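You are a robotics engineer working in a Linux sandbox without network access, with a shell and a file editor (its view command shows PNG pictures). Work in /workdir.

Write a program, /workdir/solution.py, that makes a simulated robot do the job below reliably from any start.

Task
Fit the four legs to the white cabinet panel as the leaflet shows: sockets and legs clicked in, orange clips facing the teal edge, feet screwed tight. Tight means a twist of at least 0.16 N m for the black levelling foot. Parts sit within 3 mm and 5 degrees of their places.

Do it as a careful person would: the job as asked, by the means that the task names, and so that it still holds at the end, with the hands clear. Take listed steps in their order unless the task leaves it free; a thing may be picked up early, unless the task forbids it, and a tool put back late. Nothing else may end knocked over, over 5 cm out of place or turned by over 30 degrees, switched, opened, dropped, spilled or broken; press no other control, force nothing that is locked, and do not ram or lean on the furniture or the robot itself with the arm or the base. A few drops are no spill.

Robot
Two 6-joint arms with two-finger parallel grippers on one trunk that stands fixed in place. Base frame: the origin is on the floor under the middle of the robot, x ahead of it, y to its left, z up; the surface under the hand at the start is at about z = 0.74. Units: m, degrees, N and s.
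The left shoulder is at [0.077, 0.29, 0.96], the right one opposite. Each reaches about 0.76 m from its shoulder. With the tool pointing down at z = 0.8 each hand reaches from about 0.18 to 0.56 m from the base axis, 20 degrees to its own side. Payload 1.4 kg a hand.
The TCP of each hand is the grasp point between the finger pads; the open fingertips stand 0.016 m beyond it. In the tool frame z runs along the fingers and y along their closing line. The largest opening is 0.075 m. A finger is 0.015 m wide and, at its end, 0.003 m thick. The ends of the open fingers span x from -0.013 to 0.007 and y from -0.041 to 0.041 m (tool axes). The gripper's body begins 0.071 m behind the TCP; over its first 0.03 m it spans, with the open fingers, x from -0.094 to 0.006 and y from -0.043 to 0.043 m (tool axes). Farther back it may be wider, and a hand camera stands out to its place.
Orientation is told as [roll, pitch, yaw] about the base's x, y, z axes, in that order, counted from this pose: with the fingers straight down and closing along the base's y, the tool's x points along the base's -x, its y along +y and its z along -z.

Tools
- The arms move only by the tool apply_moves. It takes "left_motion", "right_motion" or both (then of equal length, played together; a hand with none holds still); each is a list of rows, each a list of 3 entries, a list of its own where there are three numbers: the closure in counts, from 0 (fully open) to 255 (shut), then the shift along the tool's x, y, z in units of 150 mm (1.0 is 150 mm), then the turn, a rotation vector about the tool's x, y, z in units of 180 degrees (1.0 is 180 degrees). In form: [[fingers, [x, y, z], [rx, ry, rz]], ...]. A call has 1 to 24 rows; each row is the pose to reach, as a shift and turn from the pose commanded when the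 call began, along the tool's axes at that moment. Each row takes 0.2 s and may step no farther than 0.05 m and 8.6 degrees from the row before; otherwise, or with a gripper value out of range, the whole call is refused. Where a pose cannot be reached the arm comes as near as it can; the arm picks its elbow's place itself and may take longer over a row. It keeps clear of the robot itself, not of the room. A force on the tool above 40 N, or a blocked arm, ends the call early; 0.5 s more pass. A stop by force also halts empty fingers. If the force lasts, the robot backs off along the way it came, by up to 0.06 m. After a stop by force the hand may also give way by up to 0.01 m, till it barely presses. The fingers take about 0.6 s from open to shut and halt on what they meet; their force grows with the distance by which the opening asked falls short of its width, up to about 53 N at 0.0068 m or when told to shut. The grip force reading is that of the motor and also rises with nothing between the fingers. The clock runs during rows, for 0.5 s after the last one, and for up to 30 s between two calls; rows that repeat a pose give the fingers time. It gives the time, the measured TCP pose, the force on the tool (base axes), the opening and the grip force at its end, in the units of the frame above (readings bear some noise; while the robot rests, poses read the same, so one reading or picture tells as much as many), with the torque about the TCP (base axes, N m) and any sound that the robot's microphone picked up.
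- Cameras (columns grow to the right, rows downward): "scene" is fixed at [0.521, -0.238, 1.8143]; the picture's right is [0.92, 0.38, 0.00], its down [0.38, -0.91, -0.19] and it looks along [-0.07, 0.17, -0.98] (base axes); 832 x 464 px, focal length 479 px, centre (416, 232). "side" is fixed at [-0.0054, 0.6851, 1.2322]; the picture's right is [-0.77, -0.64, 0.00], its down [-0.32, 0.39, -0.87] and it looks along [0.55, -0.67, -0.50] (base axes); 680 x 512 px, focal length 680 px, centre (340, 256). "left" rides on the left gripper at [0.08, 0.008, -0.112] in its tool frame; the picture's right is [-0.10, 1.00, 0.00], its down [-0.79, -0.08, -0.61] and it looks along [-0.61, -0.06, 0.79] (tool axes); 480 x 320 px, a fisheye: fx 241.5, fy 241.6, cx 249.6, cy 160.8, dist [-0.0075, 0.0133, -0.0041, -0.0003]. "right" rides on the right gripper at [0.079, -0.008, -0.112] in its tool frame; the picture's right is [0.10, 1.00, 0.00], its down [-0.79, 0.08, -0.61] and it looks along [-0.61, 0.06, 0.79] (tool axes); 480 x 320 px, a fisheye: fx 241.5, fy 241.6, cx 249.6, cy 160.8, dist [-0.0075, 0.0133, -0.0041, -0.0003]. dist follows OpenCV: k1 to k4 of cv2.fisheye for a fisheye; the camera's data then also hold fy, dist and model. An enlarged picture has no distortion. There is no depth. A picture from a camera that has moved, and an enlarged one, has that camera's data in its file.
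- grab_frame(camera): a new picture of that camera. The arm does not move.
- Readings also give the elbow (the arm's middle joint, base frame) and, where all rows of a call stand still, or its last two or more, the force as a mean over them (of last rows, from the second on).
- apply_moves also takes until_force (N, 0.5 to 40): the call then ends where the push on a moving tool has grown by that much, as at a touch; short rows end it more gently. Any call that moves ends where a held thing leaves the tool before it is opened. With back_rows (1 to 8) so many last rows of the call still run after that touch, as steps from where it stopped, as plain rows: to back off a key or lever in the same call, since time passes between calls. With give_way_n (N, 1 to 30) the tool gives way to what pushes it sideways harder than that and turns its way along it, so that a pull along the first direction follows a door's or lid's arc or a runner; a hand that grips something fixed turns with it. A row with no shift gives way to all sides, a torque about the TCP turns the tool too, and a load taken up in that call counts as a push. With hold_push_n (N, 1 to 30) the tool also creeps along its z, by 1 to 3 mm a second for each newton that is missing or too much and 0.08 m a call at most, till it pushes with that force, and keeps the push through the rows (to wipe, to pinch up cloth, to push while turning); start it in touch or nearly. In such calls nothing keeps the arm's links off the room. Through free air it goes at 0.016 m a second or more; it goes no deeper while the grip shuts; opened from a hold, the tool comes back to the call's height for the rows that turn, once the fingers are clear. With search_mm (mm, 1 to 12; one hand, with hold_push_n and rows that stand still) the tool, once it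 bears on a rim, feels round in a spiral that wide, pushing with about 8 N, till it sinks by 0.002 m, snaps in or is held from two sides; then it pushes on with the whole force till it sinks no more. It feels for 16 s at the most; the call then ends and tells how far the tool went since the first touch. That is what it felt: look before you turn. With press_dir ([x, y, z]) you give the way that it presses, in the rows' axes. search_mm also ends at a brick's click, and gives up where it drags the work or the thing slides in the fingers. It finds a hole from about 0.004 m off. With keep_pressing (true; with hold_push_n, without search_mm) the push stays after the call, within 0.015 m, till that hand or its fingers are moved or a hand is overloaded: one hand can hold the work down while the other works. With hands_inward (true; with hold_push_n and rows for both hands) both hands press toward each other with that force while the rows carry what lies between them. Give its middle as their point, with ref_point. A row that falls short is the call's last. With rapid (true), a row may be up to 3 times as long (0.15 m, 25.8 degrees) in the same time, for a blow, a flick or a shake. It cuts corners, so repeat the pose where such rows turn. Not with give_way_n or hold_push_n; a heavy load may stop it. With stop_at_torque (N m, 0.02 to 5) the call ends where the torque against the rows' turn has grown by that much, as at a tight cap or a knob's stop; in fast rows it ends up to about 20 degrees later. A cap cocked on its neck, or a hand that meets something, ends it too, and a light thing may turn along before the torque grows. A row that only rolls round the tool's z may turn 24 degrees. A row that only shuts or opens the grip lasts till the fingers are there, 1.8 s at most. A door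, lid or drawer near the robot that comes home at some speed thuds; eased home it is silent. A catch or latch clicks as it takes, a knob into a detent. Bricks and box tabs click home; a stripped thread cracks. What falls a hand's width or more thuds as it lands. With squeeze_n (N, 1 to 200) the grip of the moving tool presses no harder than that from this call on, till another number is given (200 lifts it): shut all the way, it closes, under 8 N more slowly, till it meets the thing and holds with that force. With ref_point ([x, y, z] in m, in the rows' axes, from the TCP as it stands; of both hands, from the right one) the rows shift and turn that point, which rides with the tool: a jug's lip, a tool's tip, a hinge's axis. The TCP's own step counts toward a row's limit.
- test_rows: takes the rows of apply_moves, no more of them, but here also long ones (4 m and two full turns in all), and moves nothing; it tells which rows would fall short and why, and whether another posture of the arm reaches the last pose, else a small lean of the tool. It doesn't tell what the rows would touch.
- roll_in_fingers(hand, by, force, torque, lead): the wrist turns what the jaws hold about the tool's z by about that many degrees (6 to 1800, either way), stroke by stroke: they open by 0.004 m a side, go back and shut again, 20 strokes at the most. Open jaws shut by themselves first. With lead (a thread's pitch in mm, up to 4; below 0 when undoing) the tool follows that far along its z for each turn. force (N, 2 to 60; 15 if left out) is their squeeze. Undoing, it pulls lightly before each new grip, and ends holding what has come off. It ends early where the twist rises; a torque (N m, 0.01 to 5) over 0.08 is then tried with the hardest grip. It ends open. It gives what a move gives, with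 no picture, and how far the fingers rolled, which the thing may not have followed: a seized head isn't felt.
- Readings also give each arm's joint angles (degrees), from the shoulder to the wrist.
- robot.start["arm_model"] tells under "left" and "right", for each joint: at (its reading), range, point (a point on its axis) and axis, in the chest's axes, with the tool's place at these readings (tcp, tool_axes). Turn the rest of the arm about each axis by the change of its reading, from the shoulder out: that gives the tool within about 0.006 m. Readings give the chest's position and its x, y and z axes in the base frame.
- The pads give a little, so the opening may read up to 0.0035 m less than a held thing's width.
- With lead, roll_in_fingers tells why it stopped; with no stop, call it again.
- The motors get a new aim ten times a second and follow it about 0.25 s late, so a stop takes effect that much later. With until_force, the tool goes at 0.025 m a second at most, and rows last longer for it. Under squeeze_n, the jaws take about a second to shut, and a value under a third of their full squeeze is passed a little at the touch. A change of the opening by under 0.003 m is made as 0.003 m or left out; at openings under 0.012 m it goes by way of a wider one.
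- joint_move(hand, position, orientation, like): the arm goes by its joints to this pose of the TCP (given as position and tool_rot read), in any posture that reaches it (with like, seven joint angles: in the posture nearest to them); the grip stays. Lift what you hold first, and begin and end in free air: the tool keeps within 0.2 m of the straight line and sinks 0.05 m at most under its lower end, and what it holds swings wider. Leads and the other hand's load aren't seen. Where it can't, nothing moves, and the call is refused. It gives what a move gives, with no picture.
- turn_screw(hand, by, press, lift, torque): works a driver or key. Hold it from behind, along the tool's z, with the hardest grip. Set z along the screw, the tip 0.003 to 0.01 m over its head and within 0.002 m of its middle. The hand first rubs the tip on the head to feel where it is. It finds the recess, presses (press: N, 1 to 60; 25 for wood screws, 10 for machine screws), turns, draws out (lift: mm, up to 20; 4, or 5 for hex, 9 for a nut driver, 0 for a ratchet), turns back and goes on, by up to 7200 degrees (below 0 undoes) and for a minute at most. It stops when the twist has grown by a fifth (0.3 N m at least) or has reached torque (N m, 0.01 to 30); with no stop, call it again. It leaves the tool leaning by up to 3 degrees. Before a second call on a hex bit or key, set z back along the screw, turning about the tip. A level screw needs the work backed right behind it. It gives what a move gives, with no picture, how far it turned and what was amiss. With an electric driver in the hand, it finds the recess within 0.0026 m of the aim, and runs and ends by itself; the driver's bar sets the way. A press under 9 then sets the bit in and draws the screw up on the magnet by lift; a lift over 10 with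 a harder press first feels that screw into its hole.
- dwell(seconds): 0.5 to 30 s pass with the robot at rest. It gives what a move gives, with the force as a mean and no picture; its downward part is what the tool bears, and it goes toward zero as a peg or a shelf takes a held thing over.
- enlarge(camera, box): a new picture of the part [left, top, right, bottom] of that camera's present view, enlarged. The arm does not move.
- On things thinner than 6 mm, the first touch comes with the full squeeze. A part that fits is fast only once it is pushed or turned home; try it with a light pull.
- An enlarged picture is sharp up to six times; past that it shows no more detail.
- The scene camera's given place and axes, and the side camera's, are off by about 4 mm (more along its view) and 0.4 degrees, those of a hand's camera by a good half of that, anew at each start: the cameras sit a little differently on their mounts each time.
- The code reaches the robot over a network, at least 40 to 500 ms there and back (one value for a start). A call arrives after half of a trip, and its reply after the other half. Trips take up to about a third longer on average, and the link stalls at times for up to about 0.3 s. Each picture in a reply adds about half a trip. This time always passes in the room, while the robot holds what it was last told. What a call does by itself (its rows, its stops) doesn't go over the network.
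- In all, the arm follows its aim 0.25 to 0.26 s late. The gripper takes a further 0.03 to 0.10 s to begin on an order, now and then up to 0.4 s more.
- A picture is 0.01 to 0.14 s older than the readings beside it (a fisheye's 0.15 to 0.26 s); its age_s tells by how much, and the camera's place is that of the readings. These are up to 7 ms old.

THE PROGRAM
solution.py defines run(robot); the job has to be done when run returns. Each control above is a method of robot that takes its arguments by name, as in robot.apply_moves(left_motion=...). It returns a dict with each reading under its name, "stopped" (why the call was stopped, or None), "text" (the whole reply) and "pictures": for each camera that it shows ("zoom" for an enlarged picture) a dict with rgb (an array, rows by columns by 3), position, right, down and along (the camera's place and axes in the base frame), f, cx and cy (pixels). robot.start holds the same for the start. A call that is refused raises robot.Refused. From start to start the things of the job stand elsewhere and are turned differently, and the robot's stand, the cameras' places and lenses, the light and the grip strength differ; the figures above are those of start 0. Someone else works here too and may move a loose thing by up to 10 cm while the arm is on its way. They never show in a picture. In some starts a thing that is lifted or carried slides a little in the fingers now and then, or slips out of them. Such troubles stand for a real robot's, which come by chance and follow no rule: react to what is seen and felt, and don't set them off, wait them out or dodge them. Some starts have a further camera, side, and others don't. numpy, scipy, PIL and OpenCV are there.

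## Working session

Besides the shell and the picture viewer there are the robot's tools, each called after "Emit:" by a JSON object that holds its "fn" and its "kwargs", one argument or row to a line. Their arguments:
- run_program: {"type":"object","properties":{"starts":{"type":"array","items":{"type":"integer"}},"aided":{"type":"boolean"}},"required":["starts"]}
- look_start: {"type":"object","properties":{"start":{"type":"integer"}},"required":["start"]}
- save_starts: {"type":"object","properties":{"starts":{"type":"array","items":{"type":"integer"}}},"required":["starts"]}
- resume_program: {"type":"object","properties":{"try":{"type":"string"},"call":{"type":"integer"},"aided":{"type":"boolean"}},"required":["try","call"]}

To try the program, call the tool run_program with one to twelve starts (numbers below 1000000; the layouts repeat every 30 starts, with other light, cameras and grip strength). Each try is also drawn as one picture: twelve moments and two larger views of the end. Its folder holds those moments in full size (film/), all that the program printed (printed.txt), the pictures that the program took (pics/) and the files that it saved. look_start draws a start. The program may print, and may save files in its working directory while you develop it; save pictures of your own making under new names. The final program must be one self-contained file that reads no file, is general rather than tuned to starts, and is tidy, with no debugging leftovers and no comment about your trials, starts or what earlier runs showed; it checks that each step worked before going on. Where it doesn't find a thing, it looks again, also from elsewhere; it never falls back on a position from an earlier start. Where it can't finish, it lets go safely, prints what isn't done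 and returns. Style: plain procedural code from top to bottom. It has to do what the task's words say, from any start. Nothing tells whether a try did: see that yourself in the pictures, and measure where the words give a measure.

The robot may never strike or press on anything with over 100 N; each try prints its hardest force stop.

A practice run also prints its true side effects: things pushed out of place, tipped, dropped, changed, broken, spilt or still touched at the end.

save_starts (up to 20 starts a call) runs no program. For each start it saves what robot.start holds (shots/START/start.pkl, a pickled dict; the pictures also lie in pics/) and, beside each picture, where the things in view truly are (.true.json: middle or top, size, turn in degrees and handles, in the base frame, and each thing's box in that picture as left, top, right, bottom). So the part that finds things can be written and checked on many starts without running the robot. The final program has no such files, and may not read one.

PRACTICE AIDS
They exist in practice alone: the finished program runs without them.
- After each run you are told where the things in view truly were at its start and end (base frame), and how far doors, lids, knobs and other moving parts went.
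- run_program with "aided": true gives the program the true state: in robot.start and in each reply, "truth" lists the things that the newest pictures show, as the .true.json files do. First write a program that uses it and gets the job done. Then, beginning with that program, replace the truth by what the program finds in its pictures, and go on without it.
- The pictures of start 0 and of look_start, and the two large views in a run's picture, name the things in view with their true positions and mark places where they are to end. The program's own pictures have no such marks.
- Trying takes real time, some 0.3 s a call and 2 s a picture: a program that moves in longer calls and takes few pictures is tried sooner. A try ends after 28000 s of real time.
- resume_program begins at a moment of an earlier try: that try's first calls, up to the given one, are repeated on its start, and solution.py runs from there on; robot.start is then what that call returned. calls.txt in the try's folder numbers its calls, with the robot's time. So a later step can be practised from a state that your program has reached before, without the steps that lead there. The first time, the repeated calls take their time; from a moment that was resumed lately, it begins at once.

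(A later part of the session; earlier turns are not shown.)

```bash
cd /workdir; sed -n 1,430p src/e_job.py
```

```text
# ---------------------------------------------------------------- moving about

PARK = {"left": np.array([80, -10, 105, 80, 0, 0]) * DEG, "right": np.array([-80, -10, 105, 80, 0, 0]) * DEG}


def apart(first, second):
    """The distance and the angle between two poses."""
    change = vector_of((inverse(first) @ second).reshape(-1, 4, 4)).reshape(np.shape(second)[:-2] + (6,))
    return length(change[..., :3]), length(change[..., 3:])


def follow_route(hand, goal, gap, margin):
    arm = ARM[hand]
    arm["haven"] = None
    if not arm["held"] and gap < gap_of(hand):
        set_fingers(hand, gap)
    for share in (1, 0.6, 0.3):
        way = route(hand, read_angles(hand), goal, gap_of(hand), arm["held"], margin * share)
        if way:
            move(hand, way, share * (0.7 if arm["held"] else 1), rest=2)
            return
    raise Setback(f"no clear way for the {hand} arm")


def park(hand):
    if np.abs(read_angles(hand) - PARK[hand]).max() > 0.1:
        follow_route(hand, PARK[hand], FULL_GAP, 0.04)
        joint_move(hand, PARK[hand])


def come_to_rest(hand):
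    for _ in range(5):
        before = read_pose(hand)
        ask("dwell", seconds=0.5)
        if apart(before, read_pose(hand))[0] < 0.001:
            return


def travel(hand, tool, gap=0.0, margin=0.025):
    """Go round all that is in the way to this pose, with the other arm parked; an empty hand opens to the gap."""
    park(HANDS[hand == "left"])
    follow_route(hand, motor_angles(hand, tool), gap, margin)
    ARM[hand]["haven"] = tool
    come_to_rest(hand)
    if ARM[hand]["held"]:
        check_grip(hand)
    else:
        set_fingers(hand, gap)


def straight(start, goal):
    """Poses along a straight line, without its start."""
    change = vector_of(inverse(start) @ goal)
    count = int(max(length(change[:3]) / 0.012, length(change[3:]) / (4 * DEG))) + 1
    return np.array([start @ pose_of(change * share) for share in np.arange(1, count + 1) / count])


def eased(start, waypoints):
    """The same way in joint space, in small steps that begin and end gently, so that the soft arm does not swing."""
    points = np.vstack([start, waypoints])
    along = np.append(0, np.cumsum(np.abs(np.diff(points, axis=0)).max(1) + 1e-9))
    count = max(int(along[-1] / (1.8 * DEG)) + 1, len(waypoints), 4)
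    stops = along[-1] * (1 - np.cos(np.linspace(0, np.pi, count + 1)[1:])) / 2
    return np.stack([np.interp(stops, along, angles) for angles in points.T], 1)


def nudge(hand, tool):
    """Go straight to a pose near by, aiming past it by the joints' friction. Returns how far off the tool ends."""
    q, wanted = read_angles(hand), motor_angles(hand, straight(tool_pose(hand), tool))
    if slack(wanted).min() < -2 * DEG:
        raise Setback(f"the {hand} arm does not reach there")
    lag = np.clip(ARM[hand]["aim"] - q, -1.2 * DEG, 1.2 * DEG)
    lead = np.clip(lag + 3 * (wanted - q), np.minimum(lag, -FRICTION), np.maximum(lag, FRICTION))
    move(hand, eased(ARM[hand]["aim"], wanted + lead), rest=1)
    return tool_pose(hand)[:3, 3] - tool[:3, 3]


def steer(hand, tool, tolerance=0.01):
    """Go straight to a pose near by, and correct till the tool is that near, or in the end almost."""
    for allowance in (0, 0, 0, 0.001, 0.002, 0.003, 0.005, 0.006):
        if length(nudge(hand, tool)) < tolerance + allowance:
            return
    raise Setback(f"the {hand} hand is held up")


def pushing(hand, tool, forces, point=(0, 0, 0)):
    """Motor angles that keep the tool in this pose while the downward push of that point runs through these values."""
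    steps = np.concatenate([np.linspace(low, high, int(abs(high - low) / 3) + 2)[1:]
                            for low, high in zip(forces, forces[1:])])
    return np.array([motor_angles(hand, tool, -force * UP, point) for force in steps])


def relax(hand):
    """Take the push off the tool where it is."""
    drive(hand, [read_angles(hand)], pace=0.7, rest=1)


def check_grip(hand):
    held = ARM[hand]["held"]
    if gap_of(hand) < 0.01:
        ARM[hand]["held"] = None
        raise Setback(f"the {held['kind']} is not in the fingers")
    if not -0.005 < gap_of(hand) - WIDTH[held["like"]] < 0.002:
        raise Setback(f"the {held['kind']} sits badly in the fingers")


def let_go(hand):
    like, ARM[hand]["held"] = ARM[hand]["held"]["like"], None
    set_fingers(hand, min(max(OPENING[like], gap_of(hand) + 0.008), FULL_GAP))


# ---------------------------------------------------------------- looking

MARKS = np.concatenate([top_corners("panel"), HOLES])


def screens():
    """The things behind which loose parts cannot be made out."""
    return JOB["fitted"] + [thing for thing in JOB["fixtures"] if thing["kind"] in ("leaflet", "beam")]


def survey():
    """Look at the whole table from above, with both arms parked."""
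    for hand in HANDS:
        park(hand)
    whole = scene_view()
    find_panel(whole)
    JOB["fixtures"] = find_fixtures(whole)
    view = sharp_scene(whole)
    hide(view, JOB["fitted"])
    panel = fit(view, "panel", JOB["panel"]["pose"], (0.005, 0.005, 0.01, 0.003, 0.003, 0.05),
                (0.003, 0.002, 0.001, 0.001))["pose"]
    if not JOB["scene_lift"]:
        JOB["scene_lift"] = PANEL_TOP - panel[2, 3]
        view["pose"] = shift(z=JOB["scene_lift"]) @ view["pose"]
    move_panel(panel)
    JOB["fixtures"] += find_trunk(view)
    JOB["scene_eye"] = view["pose"][:3, 3]
    hidden = [part for part in JOB["loose"] if part.get("hidden")]
    JOB["loose"] = hidden + parts_in(view, screens() + hidden)


def viewpoints(hand, points, count):
    """Tool poses, as unlike each other as can be, from which the hand's camera takes in these points."""
    chance, trials = JOB["chance"], 12000
    centre = np.maximum(points.mean(0), (0.27, -1, 0))
    places = centre + chance.uniform((-0.2, -0.35, 0.17), (0.08, 0.35, 0.27), (trials, 3))
    tools = shift(*places.T) @ pointing(chance.uniform(-np.pi, np.pi, trials), chance.uniform(-35, 55, trials) * DEG)
    pixels = fisheye_pixels(hand, tools, points)
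    tools = tools[((pixels > (85, 20)) & (pixels < (415, 230))).all((1, 2)) & (places[:, 0] > 0.27)]
    tools = tools[slack(motor_angles(hand, tools)) > 8 * DEG]
    q = motor_angles(hand, tools)
    room = clearances(hand, q, hand_balls(0), obstacles())[0]
    free = clearances(hand, q, hand_balls(0), [])[0]
    roomy = (room >= np.minimum(free, 0.05)).all(1) & (free.min(1) > 0.02)
    tools, q = tools[roomy], q[roomy]
    if not len(q):
        return []
    chosen = [np.argmin(length(q - np.median(q, 0)))]
    while len(chosen) < count:
        chosen.append(np.argmax(length(q[:, None] - q[chosen]).min(1)))
    return tools[chosen]


def solve_errors(hand, sights):
    """Find the arm's errors that best explain how the panel was seen. Returns each sight's miss, in rad."""
    q, on_camera, seen = map(np.array, zip(*sights))

    def misses(shares):
        errors = shares * ERROR_SPREAD
        cameras = true_links(hand, q, errors)[:, 6] @ ARM[hand]["camera"] @ pose_of(errors[18:]) @ on_camera
        return np.append((unit(carry(inverse(cameras) @ JOB["panel"]["pose"], MARKS)) - seen) / 0.002, shares)

    result = least_squares(misses, ARM[hand]["errors"] / ERROR_SPREAD, loss="soft_l1", f_scale=2)
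    ARM[hand]["errors"] = result.x * ERROR_SPREAD
    return 0.002 * np.sqrt((result.fun[:-len(ERROR_SPREAD)].reshape(len(q), -1) ** 2).mean(1))


def calibrate(hand):
    """Look at the panel from many sides, to learn how the arm differs from its readings."""
    sights, misses = [], []
    ARM[hand]["errors"] = np.zeros(len(ERROR_SPREAD))
    corners = carry(JOB["panel"]["pose"], top_corners("panel"))
    for tool in viewpoints(hand, corners, 10):
        travel(hand, tool, margin=0.05)
        view, pose = hand_view(hand, corners, 25), JOB["panel"]["pose"]
        hide(view, [])
        if len(sights) < 3:
            pose = rough_match(view, "panel", pose, 0.07)[0]
        panel = fit(view, "panel", pose, (0.02, 0.02, 0.02, 0.08, 0.08, 0.08),
                    (0.03, 0.03, 0.02, 0.015, 0.01, 0.006, 0.004, 0.002, 0.001, 0.001))
        if panel["share"] > 0.7:
            rays = unit(carry(inverse(view["pose"]) @ panel["pose"], MARKS))
            sights.append((read_angles(hand), view["on_camera"], rays))
            misses = solve_errors(hand, sights)
    sights = [sight for sight, miss in zip(sights, misses) if miss < 0.004]
    if len(sights) < 8 or solve_errors(hand, sights).max() > 0.004:
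        raise Setback(f"the {hand} hand's pictures of the panel do not agree")
    ARM[hand]["known"] = True


def look_at(hand, part):
    """Find a loose part anew with the hand's camera. On the panel, its glossy sides mirror the white and show less."""
    kind, centre = part["kind"], middle(part["kind"], part["pose"])
    view = hand_view(hand, outline(part), 30)
    hide(view, [other for other in JOB["loose"] + JOB["fitted"] if other is not part])
    seen = match(view, kind, centre, 0.014, [part["pose"]])
    faint = support(centre)[1] == "panel" and seen["share"] > 0.4 and seen["outline"] > 100
    if not is_seen(seen) and not faint and (seen["share"] < 0.7 or seen["outline"] < 25):
        JOB["misses"].append(centre)
        part["hidden"] = False
        raise Setback(f"the {kind} is not where it was")
    part["pose"] = seen["pose"]


def held_part(hand):
    held = ARM[hand]["held"]
    return {"kind": held["kind"], "pose": tool_pose(hand) @ held["grip"]}


def view_in_hand(hand, points):
    view = hand_view(hand, points, 25)
    view["plain"] = False
    hide(view, [])
    return view


def look_in_hand(hand):
    """See how the part sits in the fingers, where it can slide and swing but not move sideways."""
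    part, tool = held_part(hand), tool_pose(hand)
    kind, grip = part["kind"], ARM[hand]["held"]["grip"]
    spread = np.array([0.004, 0.001, 0.004, 0.02, 0.04, 0.1 if kind == "clip" else 0.02])
    slides = shift([0, -0.007, 0.007, 0, 0], 0, [0, 0, 0, -0.007, 0.007])[:, None]

    def fits(view, guesses):
        return [fit(view, kind, guess, spread, (0.004, 0.003, 0.002, 0.002, 0.001, 0.001), tool[:3, :3])
                for guess in guesses.reshape(-1, 4, 4)]

    def likelihood(trial):
        slid = length(middle(kind, trial["pose"]) - middle(kind, part["pose"]))
        evidence = trial["merit"] / 40 if kind == "leg" else trial["share"]
        return evidence - apart(part["pose"], trial["pose"])[1] / (60 * DEG) - slid / 0.2

    view = view_in_hand(hand, outline(part))
    seen = max(fits(view, tool @ slides @ spin("y", np.arange(-24, 25, 6) * DEG) @ grip), key=likelihood)
    if kind == "leg" and seen["share"] < 0.95:
        # A leg that slips swings down and may hang from its very end.
        swings = tool @ slides[:, None] @ spin("y", np.arange(0, 360, 10) * DEG) @ shift(z=[[-0.09], [-0.105]])
        wide = view_in_hand(hand, swings[0, 0, :, :3, 3])
        swung = max(fits(wide, swings), key=lambda trial: trial["merit"])
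        if swung["share"] > 0.8 and swung["merit"] > max(seen["merit"], fits(wide, seen["pose"])[0]["merit"]) + 12:
            view, seen = wide, swung
    if seen["share"] > 0.55 and seen["outline"] > 25:
        pose, spread = seen["pose"], spread * (1, 1, 1, 1, 2.5, 1)
        if kind == "foot" and apart(part["pose"], pose)[1] < 7 * DEG:
            # The wide rim hides the rest of a foot, so that a slight swing cannot be told from none.
            pose, spread[3:] = turned_like(kind, pose, part["pose"]), 0.003
        seen = fit(view, kind, pose, spread, (0.002, 0.001, 0.001), tool[:3, :3])
        ARM[hand]["held"]["grip"] = inverse(tool) @ seen["pose"]


def stack_at(hole):
    return [part for part in JOB["fitted"] if part["hole"] == hole]


def look_at_panel(hand, hole):
    """A picture of a hole and what stands in it, and how far the panel is off as this arm sees it from here.

    Where the hand hides the edges round the hole, a wider picture is taken.
    """
    panel = JOB["panel"]["pose"]
    for radius in (0.09, 0.22):
        marks = np.vstack([circle(radius, 0, 8), 0.13 * UP * bool(stack_at(hole))])
        view = hand_view(hand, carry(panel, HOLES[hole] + marks))
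        view["plain"] = False
        if ARM[hand]["held"]:
            view["hidden"].append(project(view, outline(held_part(hand))))
        hide(view, JOB["loose"] + JOB["fitted"])
        seen = fit(view, "panel", panel, (0.005, 0.005, 0.002, 0.015, 0.015, 0.03),
                   (0.01, 0.007, 0.005, 0.003, 0.002, 0.001))
        if seen["outline"] > 20:
            break
    if (1 - seen["share"]) * seen["outline"] > 4 + 0.2 * seen["outline"]:
        raise Setback("the panel is not where it was")
    return view, seen["pose"] @ inverse(panel)


def see_fitted(view, part, poses, spread):
    """The best fit of a fitted part from these guesses. One that is missing before it is fast is struck off."""
    hide(view, [other for other in JOB["loose"] + JOB["fitted"]
                if other.get("hole") != part["hole"] or other["kind"] != part["kind"] and top_of(other) > top_of(part)])
    seen = max((fit(view, part["kind"], pose, spread, (0.006, 0.004, 0.003, 0.002, 0.001, 0.001)) for pose in poses),
               key=lambda trial: trial["merit"])
    aside = carry(inverse(poses[0]), middle(part["kind"], seen["pose"]))[:2]
    if seen["outline"] > (45 if part["fast"] else 20) and seen["share"] < 0.55 or length(aside) > 0.007:
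        part["doubts"] += 1
        if part["doubts"] > 1 and not part["fast"]:
            JOB["fitted"] = [other for other in JOB["fitted"] if other is not part]
        raise Setback(f"the {part['kind']} does not stand in its place")
    return seen


def top_of(part):
    return SEAT[part["kind"]] + HEIGHT[part["kind"]]


def look_at_hole(hand, hole):
    """How far the panel is off as this arm sees it from here, and how far the hole or the top of what stands in it."""
    view, change = look_at_panel(hand, hole)
    point = carry(JOB["panel"]["pose"], HOLES[hole])
    found = carry(change, point)
    if stack_at(hole):
        part = max(stack_at(hole), key=top_of)
        spread = (0.001, 0.001, 0.001, 0.02, 0.02, 0.01) if part["fast"] else (0.002, 0.002, 0.006, 0.05, 0.05, 0.01)
        seen = see_fitted(view, part, [change @ part["pose"]], spread)["pose"]
        point, found = (carry(pose, HEIGHT[part["kind"]] * UP) for pose in (part["pose"], seen))
    return change, shift(*found) @ spin("z", heading(change)) @ shift(*-point)


def look_at_clip(hand, clip):
    """See which way a fitted clip faces. Returns whether it showed well enough."""
    view, change = look_at_panel(hand, clip["hole"])
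    guesses = change @ clip["pose"] @ spin("z", np.arange(0, 360, 12) * DEG)
    seen = see_fitted(view, clip, guesses, (0.001, 0.001, 0.003, 0.02, 0.02, 0.2))
    if seen["outline"] < 60 or seen["share"] < 0.7:
        return False
    clip["pose"] = clip["pose"] @ spin("z", heading(inverse(guesses[0]) @ seen["pose"]))
    return True


def look_over(points, hands=HANDS):
    """Take a hand to where its camera best sees these points. Returns which hand, or None."""
    options = []
    for hand in hands:
        for tool in viewpoints(hand, points, 16):
            eye = carry(tool, ARM[hand]["camera"][:3, 3])
            options.append((in_sight(eye, points).mean() - length(eye - points.mean(0)), hand, tool))
    if not options:
        return None
    _, hand, tool = max(options, key=lambda option: option[0])
    travel(hand, tool, margin=0.04)
    return hand


def search(kind):
    """Look over the table with the hands' cameras, first where the scene camera is blind, till such a part is found."""
    patch = np.stack(np.meshgrid(*[np.linspace(-0.08, 0.08, 5)] * 2, 0.0), -1).reshape(-1, 3)
    points = np.stack(np.meshgrid(np.arange(0.15, 0.81, 0.02), np.arange(-0.6, 0.6, 0.02), TABLE + 0.02), -1)
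    points = points.reshape(-1, 3)[on_table(points.reshape(-1, 3), 0.01)]
    points = points[[not any(covers(thing, point) for thing in obstacles()) for point in points]]
    blind = ~in_sight(JOB["scene_eye"], points - (0.02, 0, 0)) | ~in_sight(JOB["scene_eye"], points + (0.02, 0, 0))
    needs = 1.0 + 5 * blind + JOB["chance"].uniform(0, JOB["setbacks"], len(points))
    near = np.abs(points[:, None] - points).max(-1) < 0.085
    while needs.sum() > 30:
        index = np.argmax(near @ needs)
        needs[near[index]] = 0
        hand = look_over(points[near[index]])
        if hand:
            view = hand_view(hand, points[index] + 1.5 * patch)
            found = [dict(part, hidden=True) for part in parts_in(view, screens() + JOB["loose"])
                     if part["kind"] == kind and part["share"] > 0.78]
            JOB["loose"] += found
            if found:
                return


# ---------------------------------------------------------------- handling loose parts

def approach(hand, part, tool, gap):
    """Go to this pose near a loose part and find the part anew; if it is hidden from there, look on the way."""
    points = outline(part)
    hidden = in_sight(carry(tool, ARM[hand]["camera"][:3, 3]), points + 0.012 * UP).mean() < 0.6
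    if hidden and look_over(points, [hand]):
        look_at(hand, part)
    travel(hand, tool, gap)
    if not hidden:
        look_at(hand, part)


def squared_up(grip):
    """A part's pose in the tool frame once the closing fingers have laid its axis midway between them."""
    x, y, z = grip[:3, 2]
    grip = (spin("x", np.arcsin(y) * np.sign(z)) if abs(z) > 0.7 else spin("z", -np.arcsin(y) * np.sign(x))) @ grip
    return shift(y=-grip[1, 3]) @ grip


def pick(hand, part, tools, costs):
    """Take the part with the best of these grips, as seen from close by. Returns whether one of them fits."""
    kind, like, looked = part["kind"], gripped_as(part["kind"], tools), False
    for _ in range(4):
        turns = apart(tool_pose(hand), part["pose"] @ tools)[1]
        cost, index = best_of(picking_costs(hand, part, tools, costs) + 8 * looked * np.minimum(turns, 0.5))
        if np.isinf(cost):
            return False
        tool = part["pose"] @ tools[index]
        if looked and turns[index] < 15 * DEG:
            break
        approach(hand, part, tool @ shift(z=-HOVER), OPENING[like])
        looked = True
    else:
        raise Setback(f"the {kind} does not lie still")
    JOB["misses"].append(middle(kind, part["pose"]))
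    if apart(tool_pose(hand), tool @ shift(z=-HOVER))[1] > 3 * DEG:
        steer(hand, tool @ shift(z=-HOVER), 0.005)
    if kind == "clip":
        tool = shift(z=-0.002) @ tool
    steer(hand, tool @ shift(z=-0.02), 0.002)
    steer(hand, tool, 0.0015)
    grip = inverse(tool_pose(hand)) @ part["pose"]
    set_fingers(hand, 0)
    if not -0.005 < gap_of(hand) - WIDTH[like] < 0.002:
        set_fingers(hand, FULL_GAP if gap_of(hand) > WIDTH[like] else OPENING[like])
        steer(hand, tool @ shift(z=-HOVER), 0.01)
        raise Setback(f"the fingers missed the {kind}")
    JOB["misses"].pop()
    ARM[hand]["held"] = {"kind": kind, "like": like, "grip": squared_up(grip), "from": part["pose"]}
    JOB["loose"] = [other for other in JOB["loose"] if other is not part]
    for way in way_out(kind):
        steer(hand, raised(tool, *way), 0.008)
    check_grip(hand)
    return True


def put_down(hand, wished=()):
    """Put the held part down as wished, or else where it suits the grip, if need be from just above that place."""
    held = ARM[hand]["held"]
    kind = held["kind"]
    spots = [*wished, *(spot["pose"] for spot in free_spots({"kind": kind, "pose": held["from"]}))]
```

```bash
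cd /workdir; sed -n 431,840p src/e_job.py
```

```text
    if not any(covers(thing, held["from"][:3, 3]) for thing in JOB["fitted"]):
        spots.append(held["from"])
    turns = spin("z", np.arange(0, 1 if kind == "clip" else 360, 5) * DEG)
    for above, pose in ((above, pose) for above in (0, 0.005, 0.012, 0.025) for pose in spots):
        release = shift(z=above) @ pose
        cost, index = best_of(picking_costs(hand, {"kind": kind, "pose": release}, turns @ inverse(held["grip"])))
        if np.isfinite(cost):
            break
    else:
        raise Setback(f"there is no place to put the {kind} down")
    (near, clear), planned = way_out(kind), release @ turns[index] @ inverse(held["grip"])
    travel(hand, raised(planned, *clear))
    look_in_hand(hand)
    tool = release @ turns[index] @ inverse(held["grip"])
    if apart(planned, tool)[1] > 25 * DEG:
        raise Setback(f"the {kind} has swung round in the fingers")
    steer(hand, raised(tool, *near), 0.003)
    steer(hand, shift(z=-0.002) @ tool, 0.004)
    let_go(hand)
    JOB["loose"].append({"kind": kind, "pose": pose})
    steer(hand, tool @ shift(z=-HOVER), 0.01)


def drag(hand, part, tool, stroke, near, fingertip):
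    """Draw a part along the table with the shut fingertips; where one is given, that corner bears on its top."""
    before = middle(part["kind"], part["pose"])
    approach(hand, part, raised(tool, 0.02, HOVER), 0)
    tool = shift(*(middle(part["kind"], part["pose"]) - before)[:2]) @ tool
    steer(hand, raised(tool, *near), 0.002)
    steer(hand, tool, 0.002)
    for step in np.linspace(0, stroke, 5):
        pulled = shift(*step) @ tool
        if fingertip is None:
            steer(hand, shift(*0.2 * step) @ pulled, 0.005)
        else:
            force = 4 * (0.3 * unit(stroke) - UP)
            move(hand, [motor_angles(hand, shift(z=-0.005) @ pulled, force, fingertip)], 0.2, rest=1)
    part.update(pose=shift(*stroke) @ part["pose"], hidden=False)
    relax(hand)
    steer(hand, raised(pulled, *near))


# ---------------------------------------------------------------- fitting

def insert(hand, hole):
    """Put the held part in at this hole, or on what stands there, and let go of it."""
    held, snaps = ARM[hand]["held"], JOB["snaps"]
    kind = held["kind"]
    top = RIM[kind] - SEAT[kind]
    turns = spin("z", np.arange(0, 1 if kind == "clip" else 360, 5) * DEG)
    look_in_hand(hand)
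    for attempt in range(3):
        tools = turns @ inverse(held["grip"])
        cost, index = best_of(placing_costs(hand, kind, hole, tools))
        if np.isinf(cost):
            break
        travel(hand, shift(z=top + 0.03) @ seat(kind, hole) @ tools[index])
        look_in_hand(hand)
        tool = turns[index] @ inverse(held["grip"])
        swing = apart(tool, tools[index])[1]
        if swing > 25 * DEG or swing > 2 * DEG and np.isinf(placing_costs(hand, kind, hole, tool[None])[0]):
            continue
        tool = look_at_hole(hand, hole)[1] @ seat(kind, hole) @ tool
        for peck in range(5 + 3 * attempt):
            aside = shift(*0.0014 * np.sqrt(peck) * spin("z", 2.4 * peck + attempt)[:3, 0])
            if enters(hand, aside @ shift(z=top) @ tool) and sinks(hand, tool, snaps):
                relax(hand)
                JOB["fitted"].append({"kind": kind, "pose": seat(kind, hole), "hole": hole, "doubts": 0,
                                      "presses": 0, "turned": 0.0, "fast": JOB["snaps"] > snaps})
                let_go(hand)
                steer(hand, shift(z=top + 0.03) @ tool, 0.012)
                return
        steer(hand, shift(z=top + 0.03) @ tool, 0.01)
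        check_grip(hand)
    raise Setback(f"the {kind} does not go in")


def lean_on(hand, tool, force):
    """From about this pose, push down with that force. Returns how far below the pose the tool gets."""
    lag = ARM[hand]["aim"] - motor_angles(hand, tool)
    drive(hand, lag + pushing(hand, tool, (0, force)), 0.6, rest=2)
    return tool[2, 3] - tool_pose(hand)[2, 3]


def enters(hand, tool):
    """Set the held part on the rim, where the tool has this pose, and push lightly. Returns whether it gives way."""
    steer(hand, shift(z=0.005) @ tool, 0.003)
    for _ in range(4):
        miss = nudge(hand, shift(z=-0.001) @ tool)
        if length(miss[:2]) < 0.001 and miss[2] < 0.001 or miss[2] < -0.003:
            break
    if lean_on(hand, tool, 8 if ARM[hand]["held"]["kind"] == "socket" else 5) > 0.0035:
        return True
    relax(hand)
    return False


def sinks(hand, tool, snaps):
    """Bring a part that has entered down toward its seat, where the tool has this pose. Returns whether it goes."""
    kind = ARM[hand]["held"]["kind"]
    if kind == "socket":
        press(hand, tool, snaps)
        return True
    offset = tool_pose(hand)[:3, 3] - tool[:3, 3]
    tool, goal = shift(*offset[:2] / 2) @ tool, 0.003 if kind == "leg" else 0.0
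    for level in np.linspace(offset[2], goal, int(max(offset[2], 0) / 0.02) + 2)[1:]:
        if nudge(hand, shift(z=level) @ tool)[2] > 0.004 and lean_on(hand, shift(z=level) @ tool, 4) < -0.005:
            relax(hand)
            return False
    return True


def press(hand, tool, snaps, fingertip=None):
    """Press down ever harder, easing off each time, till there is one more snap than this.

    A fingertip on a leg is free to drift and tilt the leg, so each push is aimed against that.
    """
    rest, against = 0, np.zeros(2)
    for force in (14, 18, 22, 26, 30, 35):
        if JOB["snaps"] > snaps:
            return
        aim = shift(*against, tool_pose(hand)[2, 3] - tool[2, 3] - 0.002) @ tool
        stopped = drive(hand, pushing(hand, aim, (rest, force, force, force, 6), fingertip or (0, 0, 0)), 0.8)
        rest = 0 if stopped else 6
        if fingertip:
            against = np.clip(against + 0.8 * (tool - tool_pose(hand))[:2, 3], -0.015, 0.015)


def reach_for(part, tools, costs, gap, ways=((0.008, 0), (0.05, 0))):
    """Bring the better hand near a fitted part, for the best of these poses. Returns the hand and that pose."""
    tools = part["pose"] @ tools
    rated = np.array([rate(hand, tools, gap, obstacles(), ways, costs(hand, tools)) for hand in HANDS])
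    cost, (side, *index) = best_of(rated)
    if np.isinf(cost):
        raise Setback(f"the {part['kind']} cannot be reached")
    hand, tool = HANDS[side], tools[tuple(index)]
    travel(hand, raised(tool, *ways[-1]), gap)
    return hand, tool


def click_socket(socket):
    """Take hold of a socket that stands in its hole and press it home."""
    (tools, costs), snaps = grips("socket"), JOB["snaps"]
    hand, tool = reach_for(socket, tools, lambda hand, tools: costs + strain(hand, tools, 26), OPENING["socket"])
    tool = look_at_hole(hand, socket["hole"])[1] @ tool
    steer(hand, shift(z=0.012) @ tool, 0.002)
    nudge(hand, shift(z=-0.002) @ tool)
    set_fingers(hand, 0)
    press(hand, tool, snaps)
    relax(hand)
    socket["fast"] = JOB["snaps"] > snaps
    set_fingers(hand, OPENING["socket"])
    steer(hand, shift(z=0.04) @ tool, 0.01)
    if not socket["fast"]:
        raise Setback("the socket does not click in")


def click_leg(leg):
    """Set a leg upright in its socket and press it home with the shut fingertips."""
    snaps, tilts = JOB["snaps"], np.arange(-35, 76, 5) * DEG
    if leg["presses"] == 3:
        pull_out(leg)
        raise Setback("the leg was taken out again")
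    tools = shift(z=HEIGHT["leg"]) @ pointing(np.arange(0, 360, 10)[:, None] * DEG, tilts)
    tools = tools @ shift(-np.clip(0.05 * tilts, -0.008, 0.007), 0, -0.016)
    hand, tool = reach_for(leg, tools, lambda hand, tools: strain(hand, tools, 26) - tools[..., 2, 2] ** 2, 0)
    fingertip = tuple(carry(inverse(tool) @ leg["pose"], HEIGHT["leg"] * UP))
    upright, leaning = (change @ tool for change in look_at_hole(hand, leg["hole"]))
    steer(hand, shift(z=0.012) @ leaning, 0.002)
    nudge(hand, shift(z=-0.002) @ leaning)
    press(hand, upright, snaps, fingertip)
    relax(hand)
    leg.update(fast=JOB["snaps"] > snaps, presses=leg["presses"] + 1)
    steer(hand, shift(z=0.04) @ upright, 0.01)
    if not leg["fast"]:
        raise Setback("the leg does not click in")


def pull_out(leg):
    """Lift a leg out of its socket."""
    tools, costs = grips("leg")
    hand, tool = reach_for(leg, tools, lambda hand, tools: costs, OPENING["leg"], ((0, 0), (0.03, 0), (0.06, 0)))
    grip = inverse(tool) @ leg["pose"]
    tool = look_at_hole(hand, leg["hole"])[1] @ tool
    steer(hand, shift(z=0.035) @ tool, 0.0015)
    steer(hand, tool, 0.002)
    set_fingers(hand, 0)
    ARM[hand]["held"] = {"kind": "leg", "like": "leg", "grip": grip, "from": leg["pose"]}
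    check_grip(hand)
    JOB["fitted"] = [other for other in JOB["fitted"] if other is not leg]
    steer(hand, shift(z=0.06) @ tool)


def best_strokes(foot):
    """The hand and the run of poses round the foot, clockwise from above, that turn it best."""
    tools, costs = grips("foot", True)
    tools, best = seat("foot", foot["hole"]) @ tools[::-1], (np.inf,)
    for hand in HANDS:
        rated = rate(hand, tools, OPENING["foot"], obstacles(), ((0, 0), (-0.012, 0), (0.035, 0)), costs)
        for count in range(4, 23):
            runs = np.max([np.roll(rated, -step, 0) for step in range(count)], 0) + 40 / (count - 1)
            cost, (first, style) = best_of(runs)
            if cost < best[0]:
                best = cost, hand, np.roll(tools, -first, 0)[:count, style]
    if np.isinf(best[0]):
        raise Setback("the foot cannot be turned")
    return best[1:]


def travel_down(angle):
    """How far a foot goes down its thread, which is three turns long, when it is turned by that much."""
    return PITCH * np.minimum(angle / (2 * np.pi), 3)


def screw_tight(foot):
    """Turn the foot down stroke by stroke, slowly toward the end, till two strokes in turn meet a firm twist."""
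    hand, tools = best_strokes(foot)
    travel(hand, shift(z=0.035) @ tools[0], OPENING["foot"])
    change = look_at_hole(hand, foot["hole"])[1]
    tools, axis, firm = change @ tools, change @ foot["pose"], 0
    first = travel_down(foot["turned"])
    while firm < 2:
        if foot["turned"] > 5 * 360 * DEG:
            raise Setback("the foot does not come tight")
        left = 2.7 * 360 * DEG - foot["turned"]
        step = 7.5 * DEG if left > 30 * DEG and not firm else 2 * DEG
        span = min((len(tools) - 1) * 7.5 * DEG, 22 * step, left if step > 2 * DEG else np.inf)
        angles = np.linspace(0, span, int(np.ceil(span / step - 1e-6)) + 1)
        sinking = shift(z=first - travel_down(foot["turned"] + angles))
        stroke = sinking @ axis @ spin("z", -angles) @ inverse(axis) @ tools[0]
        steer(hand, stroke[0], 0.0015)
        set_fingers(hand, 0)
        if abs(gap_of(hand) - WIDTH["foot"]) > 0.004:
            set_fingers(hand, OPENING["foot"])
            raise Setback("the fingers missed the foot")
        start, aims = tool_pose(hand), motor_angles(hand, stroke, -3 * UP)
        move(hand, aims[:1])
        stopped = drive(hand, aims[1:], rest=1, stop_at_torque=0.22)
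        turned = -vector_of(tool_pose(hand) @ inverse(start))[5]
        foot["turned"] += turned
        firm = firm + 1 if stopped and (not firm or turned < 10 * DEG) else 1 if stopped else 0
        relax(hand)
        set_fingers(hand, OPENING["foot"])
        move(hand, motor_angles(hand, stroke[:int(turned / angles[1]) + 1][::-1][::int(7.5 * DEG / step)]))
    foot["fast"] = True
    steer(hand, shift(z=0.035) @ tools[0], 0.01)


def turn_clip(clip):
    """Turn a fitted clip on its leg toward the teal edge."""
    home, others = seat("clip", clip["hole"]), obstacles(clip)
    turn = home @ spin("z", -np.clip(askew(clip), -30 * DEG, 30 * DEG)) @ inverse(home)
    (tools, costs), ways = grips("clip", True), ((0, 0), (0, 0.025), (0, 0.05), (0, 0.08))

    def turning_costs(hand, tools):
        holding = rate(hand, tools, WIDTH["clip"], others, costs=costs)
        return rate(hand, turn @ tools, OPENING["clip"], others, ways, holding)

    hand, tool = reach_for(clip, tools, turning_costs, OPENING["clip"], ways)
    grip = inverse(clip["pose"]) @ tool
    change = look_at_panel(hand, clip["hole"])[1]
    tool = change @ tool
    steer(hand, tool @ shift(z=-0.02), 0.002)
    steer(hand, tool, 0.0012)
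    set_fingers(hand, 0)
    clip["pose"] = clip["pose"] @ spin("z", -np.clip(askew(clip), -35 * DEG, 35 * DEG))
    tool = change @ clip["pose"] @ grip
    nudge(hand, tool)
    set_fingers(hand, OPENING["clip"])
    steer(hand, tool @ shift(z=-0.05))


def askew(clip):
    return heading(inverse(JOB["panel"]["pose"]) @ clip["pose"])


def face_edge(clip):
    """See that a fitted clip faces the teal edge, and turn it where it does not."""
    for attempt in range(7):
        hand = look_over(carry(clip["pose"], box_corners(BOXES["clip"][1])))
        if hand and look_at_clip(hand, clip):
            if abs(askew(clip)) < (2 + 0.2 * attempt) * DEG:
                clip["fast"] = True
                return
            turn_clip(clip)
    raise Setback("the clip is not seen to face the teal edge")


def fit_part(kind, hole):
    """Get a part of this kind to the hole and make it fast, going on from wherever that stands."""
    for turn in range(8):
        for part in stack_at(hole):
            if part["kind"] == kind:
                if not part["fast"]:
                    {"socket": click_socket, "leg": click_leg, "clip": face_edge, "foot": screw_tight}[kind](part)
                return
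        loose, fitted = count_of(kind, "loose"), count_of(kind, "fitted")
        time_to_look = turn == 0 and JOB["setbacks"] % 3 == (2 if fitted else 0)
        if not loose or time_to_look and loose + fitted < NEEDED[kind]:
            search(kind)
        plan = choose(kind, hole)
        if not plan:
            for part in JOB["loose"]:
                part["hidden"] = part.get("hidden") and part["kind"] != kind
            raise Setback(f"no {kind} can be reached")
        hand = plan["hand"]
        if "stroke" in plan:
            drag(hand, plan["part"], plan["tool"], plan["stroke"], plan["near"], plan["fingertip"])
            survey()
        elif pick(hand, plan["part"], plan["tools"], plan["costs"]):
            if "spot" in plan:
                put_down(hand, [plan["spot"]["pose"]])
            else:
                insert(hand, hole)
    raise Setback(f"no good grip on a {kind} was found")


def withdraw(hand):
    """Take the hand off whatever it touches, straight back to where it last stood free."""
    arm = ARM[hand]
    haven, arm["haven"] = arm["haven"], None
    if gap_of(hand) < 0.01:
        arm["held"] = None
    if haven is not None and apart(tool_pose(hand), haven)[0] > 0.015:
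        relax(hand)
        if arm["fingers"] == 255 and gap_of(hand) > 0.01 and not arm["held"]:
            set_fingers(hand, min(gap_of(hand) + 0.015, FULL_GAP))
        nudge(hand, haven)


def start_afresh():
    """Draw the hands back, put down what they hold and look at the table anew."""
    for hand in HANDS:
        withdraw(hand)
        if ARM[hand]["held"]:
            put_down(hand)
    survey()


def persist(step, *arguments):
    """Try a step till it works, each try from a fresh look at the table. Returns whether it did."""
    for JOB["setbacks"] in range(9):
        try:
            start_afresh()
            step(*arguments)
            return True
        except (Setback, JOB["robot"].Refused) as trouble:
            print(f"Setback: {trouble}.")
    return False


def begin(robot):
    """Note where the cameras sit on the hands, and park both arms."""
    JOB.update(robot=robot, readings=robot.start, chance=np.random.default_rng(0), snaps=0, scene_lift=0.0,
               panel={"kind": "panel", "pose": np.eye(4)}, fixtures=[], loose=[], fitted=[], misses=[])
    for hand in HANDS:
        picture = robot.start["pictures"][hand]
        ARM[hand] = {"errors": np.zeros(len(ERROR_SPREAD)), "fingers": 0, "held": None, "haven": None, "known": False,
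                     "camera": inverse(read_pose(hand)) @ camera_pose(picture),
                     "lens": np.array([picture["f"], picture["cx"], picture["cy"]])}
    for hand in HANDS:
        joint_move(hand, PARK[hand])


def fitting_order():
    """The leaflet's steps, each from the farthest hole to the nearest; holes 2 and 3 lie by the teal edge."""
    places = carry(JOB["panel"]["pose"], HOLES)
    holes = np.argsort(-np.min([length(places - SHOULDER[hand]) for hand in HANDS], 0))
    return [(kind, int(hole)) for kind in NEEDED for hole in holes if kind != "clip" or hole > 1]


def calibrate_arms():
    for hand in HANDS:
        if not ARM[hand]["known"]:
            calibrate(hand)


def check_clips():
    """See that the clips have kept their way while the feet were screwed on."""
    for part in JOB["fitted"]:
        if part["kind"] == "clip":
            face_edge(part)


def leave():
    """See that the hands have let go of everything."""
    if any(ARM[hand]["held"] for hand in HANDS):
        raise Setback("a hand is not empty")


def run(robot):
    begin(robot)
    if not persist(calibrate_arms):
        print("Nothing is done: the work could not be seen well enough.")
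        return
    todo = fitting_order()
    while todo and persist(fit_part, *todo[0]):
        todo.pop(0)
    undone = [f"the {kind} at hole {hole}" for kind, hole in todo]
    if not todo and not persist(check_clips):
        undone.append("the way that the clips face")
    persist(leave)
    print("Not done: " + ", ".join(undone) if undone else "All done.")
```

```bash
cd /workdir; tail -20 solution.py | cut -c1-220 | tail -8; cat lg.sh; cat src/z_dev.py | cut -c1-200 | sed -n 120,176p
```

```text
DEV.update(resume='/workdir/runs/058_start221/state_0482.pkl')
def script():
    make_upturned('foot', (0.285,-0.05))
    JOB['loose'] = []
    old = choose
    globals()['choose'] = lambda kind, hole: (JOB.update(loose=sorted(JOB['loose'], key=lambda p: -tilt_of(p['pose']))), [p.update(kind='foot') or JOB['misses'].extend([middle('foot', p['pose'])] * 9) for p in JOB['loose
    persist(fit_part, 'foot', fitting_order()[-4][1])
DEV['script'] = script
#!/bin/bash
# lg.sh run [from] [to]
grep -v "   push\|dwell" /workdir/runs/$1/log.txt | awk -v a=${2:-0} -v b=${3:-99999} '$1>=a && $1<=b' | sed 's/the commanded pose is now the measured one//; s/  */ /g; s/\[ /[/g' | cut -c1-170
    DEV["fits"] = []
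    try: return old(hand, clip)
    finally:
        if len(DEV["fits"]) > 1 and DEV["fits"][1]["kind"] == "panel": DEV["fits"].pop(0)
        m = max(DEV["fits"][1:] or DEV["fits"], key=lambda f: f["merit"]); P = DEV["fits"][0]
        log("  at_clip", f"panel {P['share']:.2f} {P['outline']} clip {m['share']:.2f} {m['outline']} askew {heading(inverse(P['pose']) @ m['pose']) / DEG:.1f}", (carry(inverse(P["pose"]), m["pose"][:
        keep(DEV["view"], "clip", [m, P])
@hook("parts_in")
def _(old, view, known):
    r = old(view, known)
    if "on_camera" in view: log("  search", [(p["kind"], (middle(p["kind"], p["pose"]) * 1000).round().tolist(), round(p["share"], 2)) for p in r]); keep(view, "search", r)
    return r
@hook("pushing")
def _(old, hand, tool, forces, *a):
    log("   push", max(forces), (tool_pose(hand)[:3, 3] - DEV.get("press", tool)[:3, 3]) * 1000); return old(hand, tool, forces, *a)
@hook("press")
def _(old, hand, tool, *a):
    DEV["press"] = tool
    try: return old(hand, tool, *a)
    finally: DEV.pop("press"); log("   pressed", (tool_pose(hand)[:3, 3] - tool[:3, 3]) * 1000, f"tilt {np.arccos(-tool[2,2])/DEG:.0f}")
@hook("drive")
def _(old, hand, *a, **k):
    start = tool_pose(hand); r = old(hand, *a, **k)
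    if "stop_at_torque" in k: log("   stroke", f"{-vector_of(tool_pose(hand) @ inverse(start))[5] / DEG:.0f}", "z", round(tool_pose(hand)[2, 3] * 1000, 1), "T", reading(hand, "torque")[2], "F", readin
    return r
@hook("screw_tight")
def _(old, foot):
    DEV["screwing"] = True
    try: old(foot)
    finally: DEV["screwing"] = False; log("  turned", round(foot.get("turned", 0) / DEG))
@hook("persist")
def _(old, step, *a):
    def logged(*a):
        log("STEP", a, "t", round(time.time() - DEV["t0"]))
        pickle.dump(state(), open(f"state_{DEV['n']:04d}.pkl", "wb"))
        if DEV["n"] >= DEV.get("stop", 1e9): raise KeyboardInterrupt
        step(*a)
    return old(logged, *a)
def print(*a):
    log("PRINT", *a); tb = traceback.format_exc().strip().split("\n")
    if len(tb) > 2: log("      via", " > ".join(l.split(" in ")[-1] for l in tb if l.strip().startswith("File") and l.split(" in ")[-1] not in ("_", "<lambda>", "logged")))
    import builtins; builtins.print(DEV["n"], *a)
@hook("run")
def _(old, robot):
    try:
        if not DEV.get("resume") and "script" in DEV:
            begin(robot); persist(calibrate_arms); survey(); return DEV["script"]()
        if not DEV.get("resume"): return old(robot)
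        S = pickle.load(open(DEV["resume"], "rb")); S = S[-1] if isinstance(S, tuple) else S; JOB.update(S["JOB"], robot=robot, readings=S["readings"]); ARM.update(S["ARM"]); [a["held"].setdefault("li
        if DEV.get("survey"): survey()
        if "script" in DEV: return DEV["script"]()
        todo = [s for s in fitting_order() if not any((p["kind"], p["hole"]) == s and p.get("fast") for p in JOB["fitted"])]
        while todo and persist(fit_part, *todo[0]): todo.pop(0)
        if not todo: persist(check_clips)
        persist(leave)
    except KeyboardInterrupt: pass
    finally: log("END t", round(time.time() - DEV["t0"]))
```

Emit:
{"fn": "resume_program", "kwargs": {
  "try": "058_start221",
  "call": 482,
  "aided": true
}}

```text
start 221: the program crashed; ended at 1022 s after 37 calls; force stops 0; side effects: none; picture: runs/060_start221/film.png
truly, at the start (base frame, m): white cabinet panel middle [0.452, -0.03, 0.749], turned -90.0 degrees; orange plinth clip middle [0.58, 0.308, 0.748], turned -58.0 degrees; orange plinth clip middle [0.607, -0.302, 0.748], turned 159.0 degrees; black leg socket middle [0.44, 0.187, 0.764], turned -90.0 degrees; grey cabinet leg middle [0.467, 0.285, 0.756], turned 163.0 degrees; black levelling foot middle [0.288, 0.302, 0.757], turned 66.0 degrees; black leg socket middle [0.278, -0.204, 0.76], turned -26.0 degrees; grey cabinet leg middle [0.246, -0.313, 0.756], turned -55.0 degrees; black levelling foot middle [0.287, -0.057, 0.757], turned 91.0 degrees; black leg socket middle [0.53, 0.187, 0.764], turned -90.0 degrees; grey cabinet leg middle [0.283, 0.179, 0.756], turned 147.0 degrees; black levelling foot middle [0.668, 0.281, 0.757], turned 167.0 degrees; black leg socket middle [0.564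, -0.383, 0.76], turned -81.0 degrees; grey cabinet leg middle [0.456, -0.389, 0.756], turned -126.0 degrees; black levelling foot middle [0.388, -0.348, 0.757], turned -87.0 degrees; bar handle middle [0.401, -0.517, 0.894], turned -91.0 degrees
truly, at the end (base frame, m): white cabinet panel middle [0.451, -0.03, 0.749], turned -90.0 degrees; orange plinth clip middle [0.369, 0.074, 0.794], turned -89.0 degrees; orange plinth clip middle [0.369, -0.135, 0.794], turned -89.0 degrees; black leg socket middle [0.378, 0.075, 0.766], turned -170.0 degrees; grey cabinet leg middle [0.528, 0.075, 0.813], turned -141.0 degrees; black levelling foot middle [0.288, 0.302, 0.757], turned 66.0 degrees; black leg socket middle [0.529, -0.135, 0.766], turned 112.0 degrees; grey cabinet leg middle [0.379, -0.135, 0.813], turned -100.0 degrees; black levelling foot middle [0.444, 0.293, 0.766], turned 46.0 degrees; black leg socket middle [0.528, 0.075, 0.766], turned -35.0 degrees; grey cabinet leg middle [0.378, 0.075, 0.813], turned 97.0 degrees; black levelling foot middle [0.668, 0.281, 0.757], turned 167.0 degrees; black leg socket middle [0.379, -0.135, 0.766], turned -19.0 degrees; grey cabinet leg middle [0.529, -0.135, 0.813], turned 136.0 degrees; black levelling foot middle [0.378, -0.342, 0.757], turned -89.0 degrees; shelf pin box middle [0.324, -0.668, 0.903], turned -86.0 degrees
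Traceback (most recent call last):
  File "solution.py", line 2132, in <lambda>
    globals()[name] = lambda *a, **k: f(old, *a, **k)
                                      ~^^^^^^^^^^^^^^
  File "solution.py", line 2288, in _
    if "script" in DEV: return DEV["script"]()
                               ~~~~~~~~~~~~~^^
  File "solution.py", line 2317, in script
    make_upturned('foot', (0.285,-0.05))
    ~~~~~~~~~~~~~^^^^^^^^^^^^^^^^^^^^^^^
  File "solution.py", line 2312, in make_upturned
    c, hand, spot, putting = best; log("MAKE", kind, target, c, hand, spot["pose"][:3, 3] * 1000)
    ^^^^^^^^^^^^^^^^^^^^^^
ValueError: not enough values to unpack (expected 4, got 1)
```

```bash
cd /workdir; ./lg.sh 060_start221 | head -50; tail -6 solution.py
```

```text
487 survey ffff panel [451.5 -24.2] -179.9 off [-2.5 5.8 0. ]
487 MAKE foot 74 0.06670742083484435 left [451.6 288.4 760.2]
492 look_at share 1.00 found 87 moved [-0.6 0.9 0.4] 0deg err[-0.2 0.8 -0.4] tilt 0/0
498 shut 0.0549 tilt 19
504 in_hand share 0.97 found 64 moved [-0.6 -1. 0.8] [-0. -0. -0.] err[1.7 1. 1.9] tilt 73/73
519 survey ffff panel [451.5 -24.2] -179.9 off [-2.5 5.8 0. ]
519 now [('foot', 76, 76, 'err[1.4 0.6 -1.3] tilt 76/76')]
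519 END t 723
    make_upturned('foot', (0.285,-0.05))
    JOB['loose'] = []
    old = choose
    globals()['choose'] = lambda kind, hole: (JOB.update(loose=sorted(JOB['loose'], key=lambda p: -tilt_of(p['pose']))), [p.update(kind='foot') or JOB['misses'].extend([middle('foot', p['pose'])] * 9) for p in JOB['loose'][1:] if not JOB['misses']], old(kind, hole))[-1]
    persist(fit_part, 'foot', fitting_order()[-4][1])
DEV['script'] = script
```

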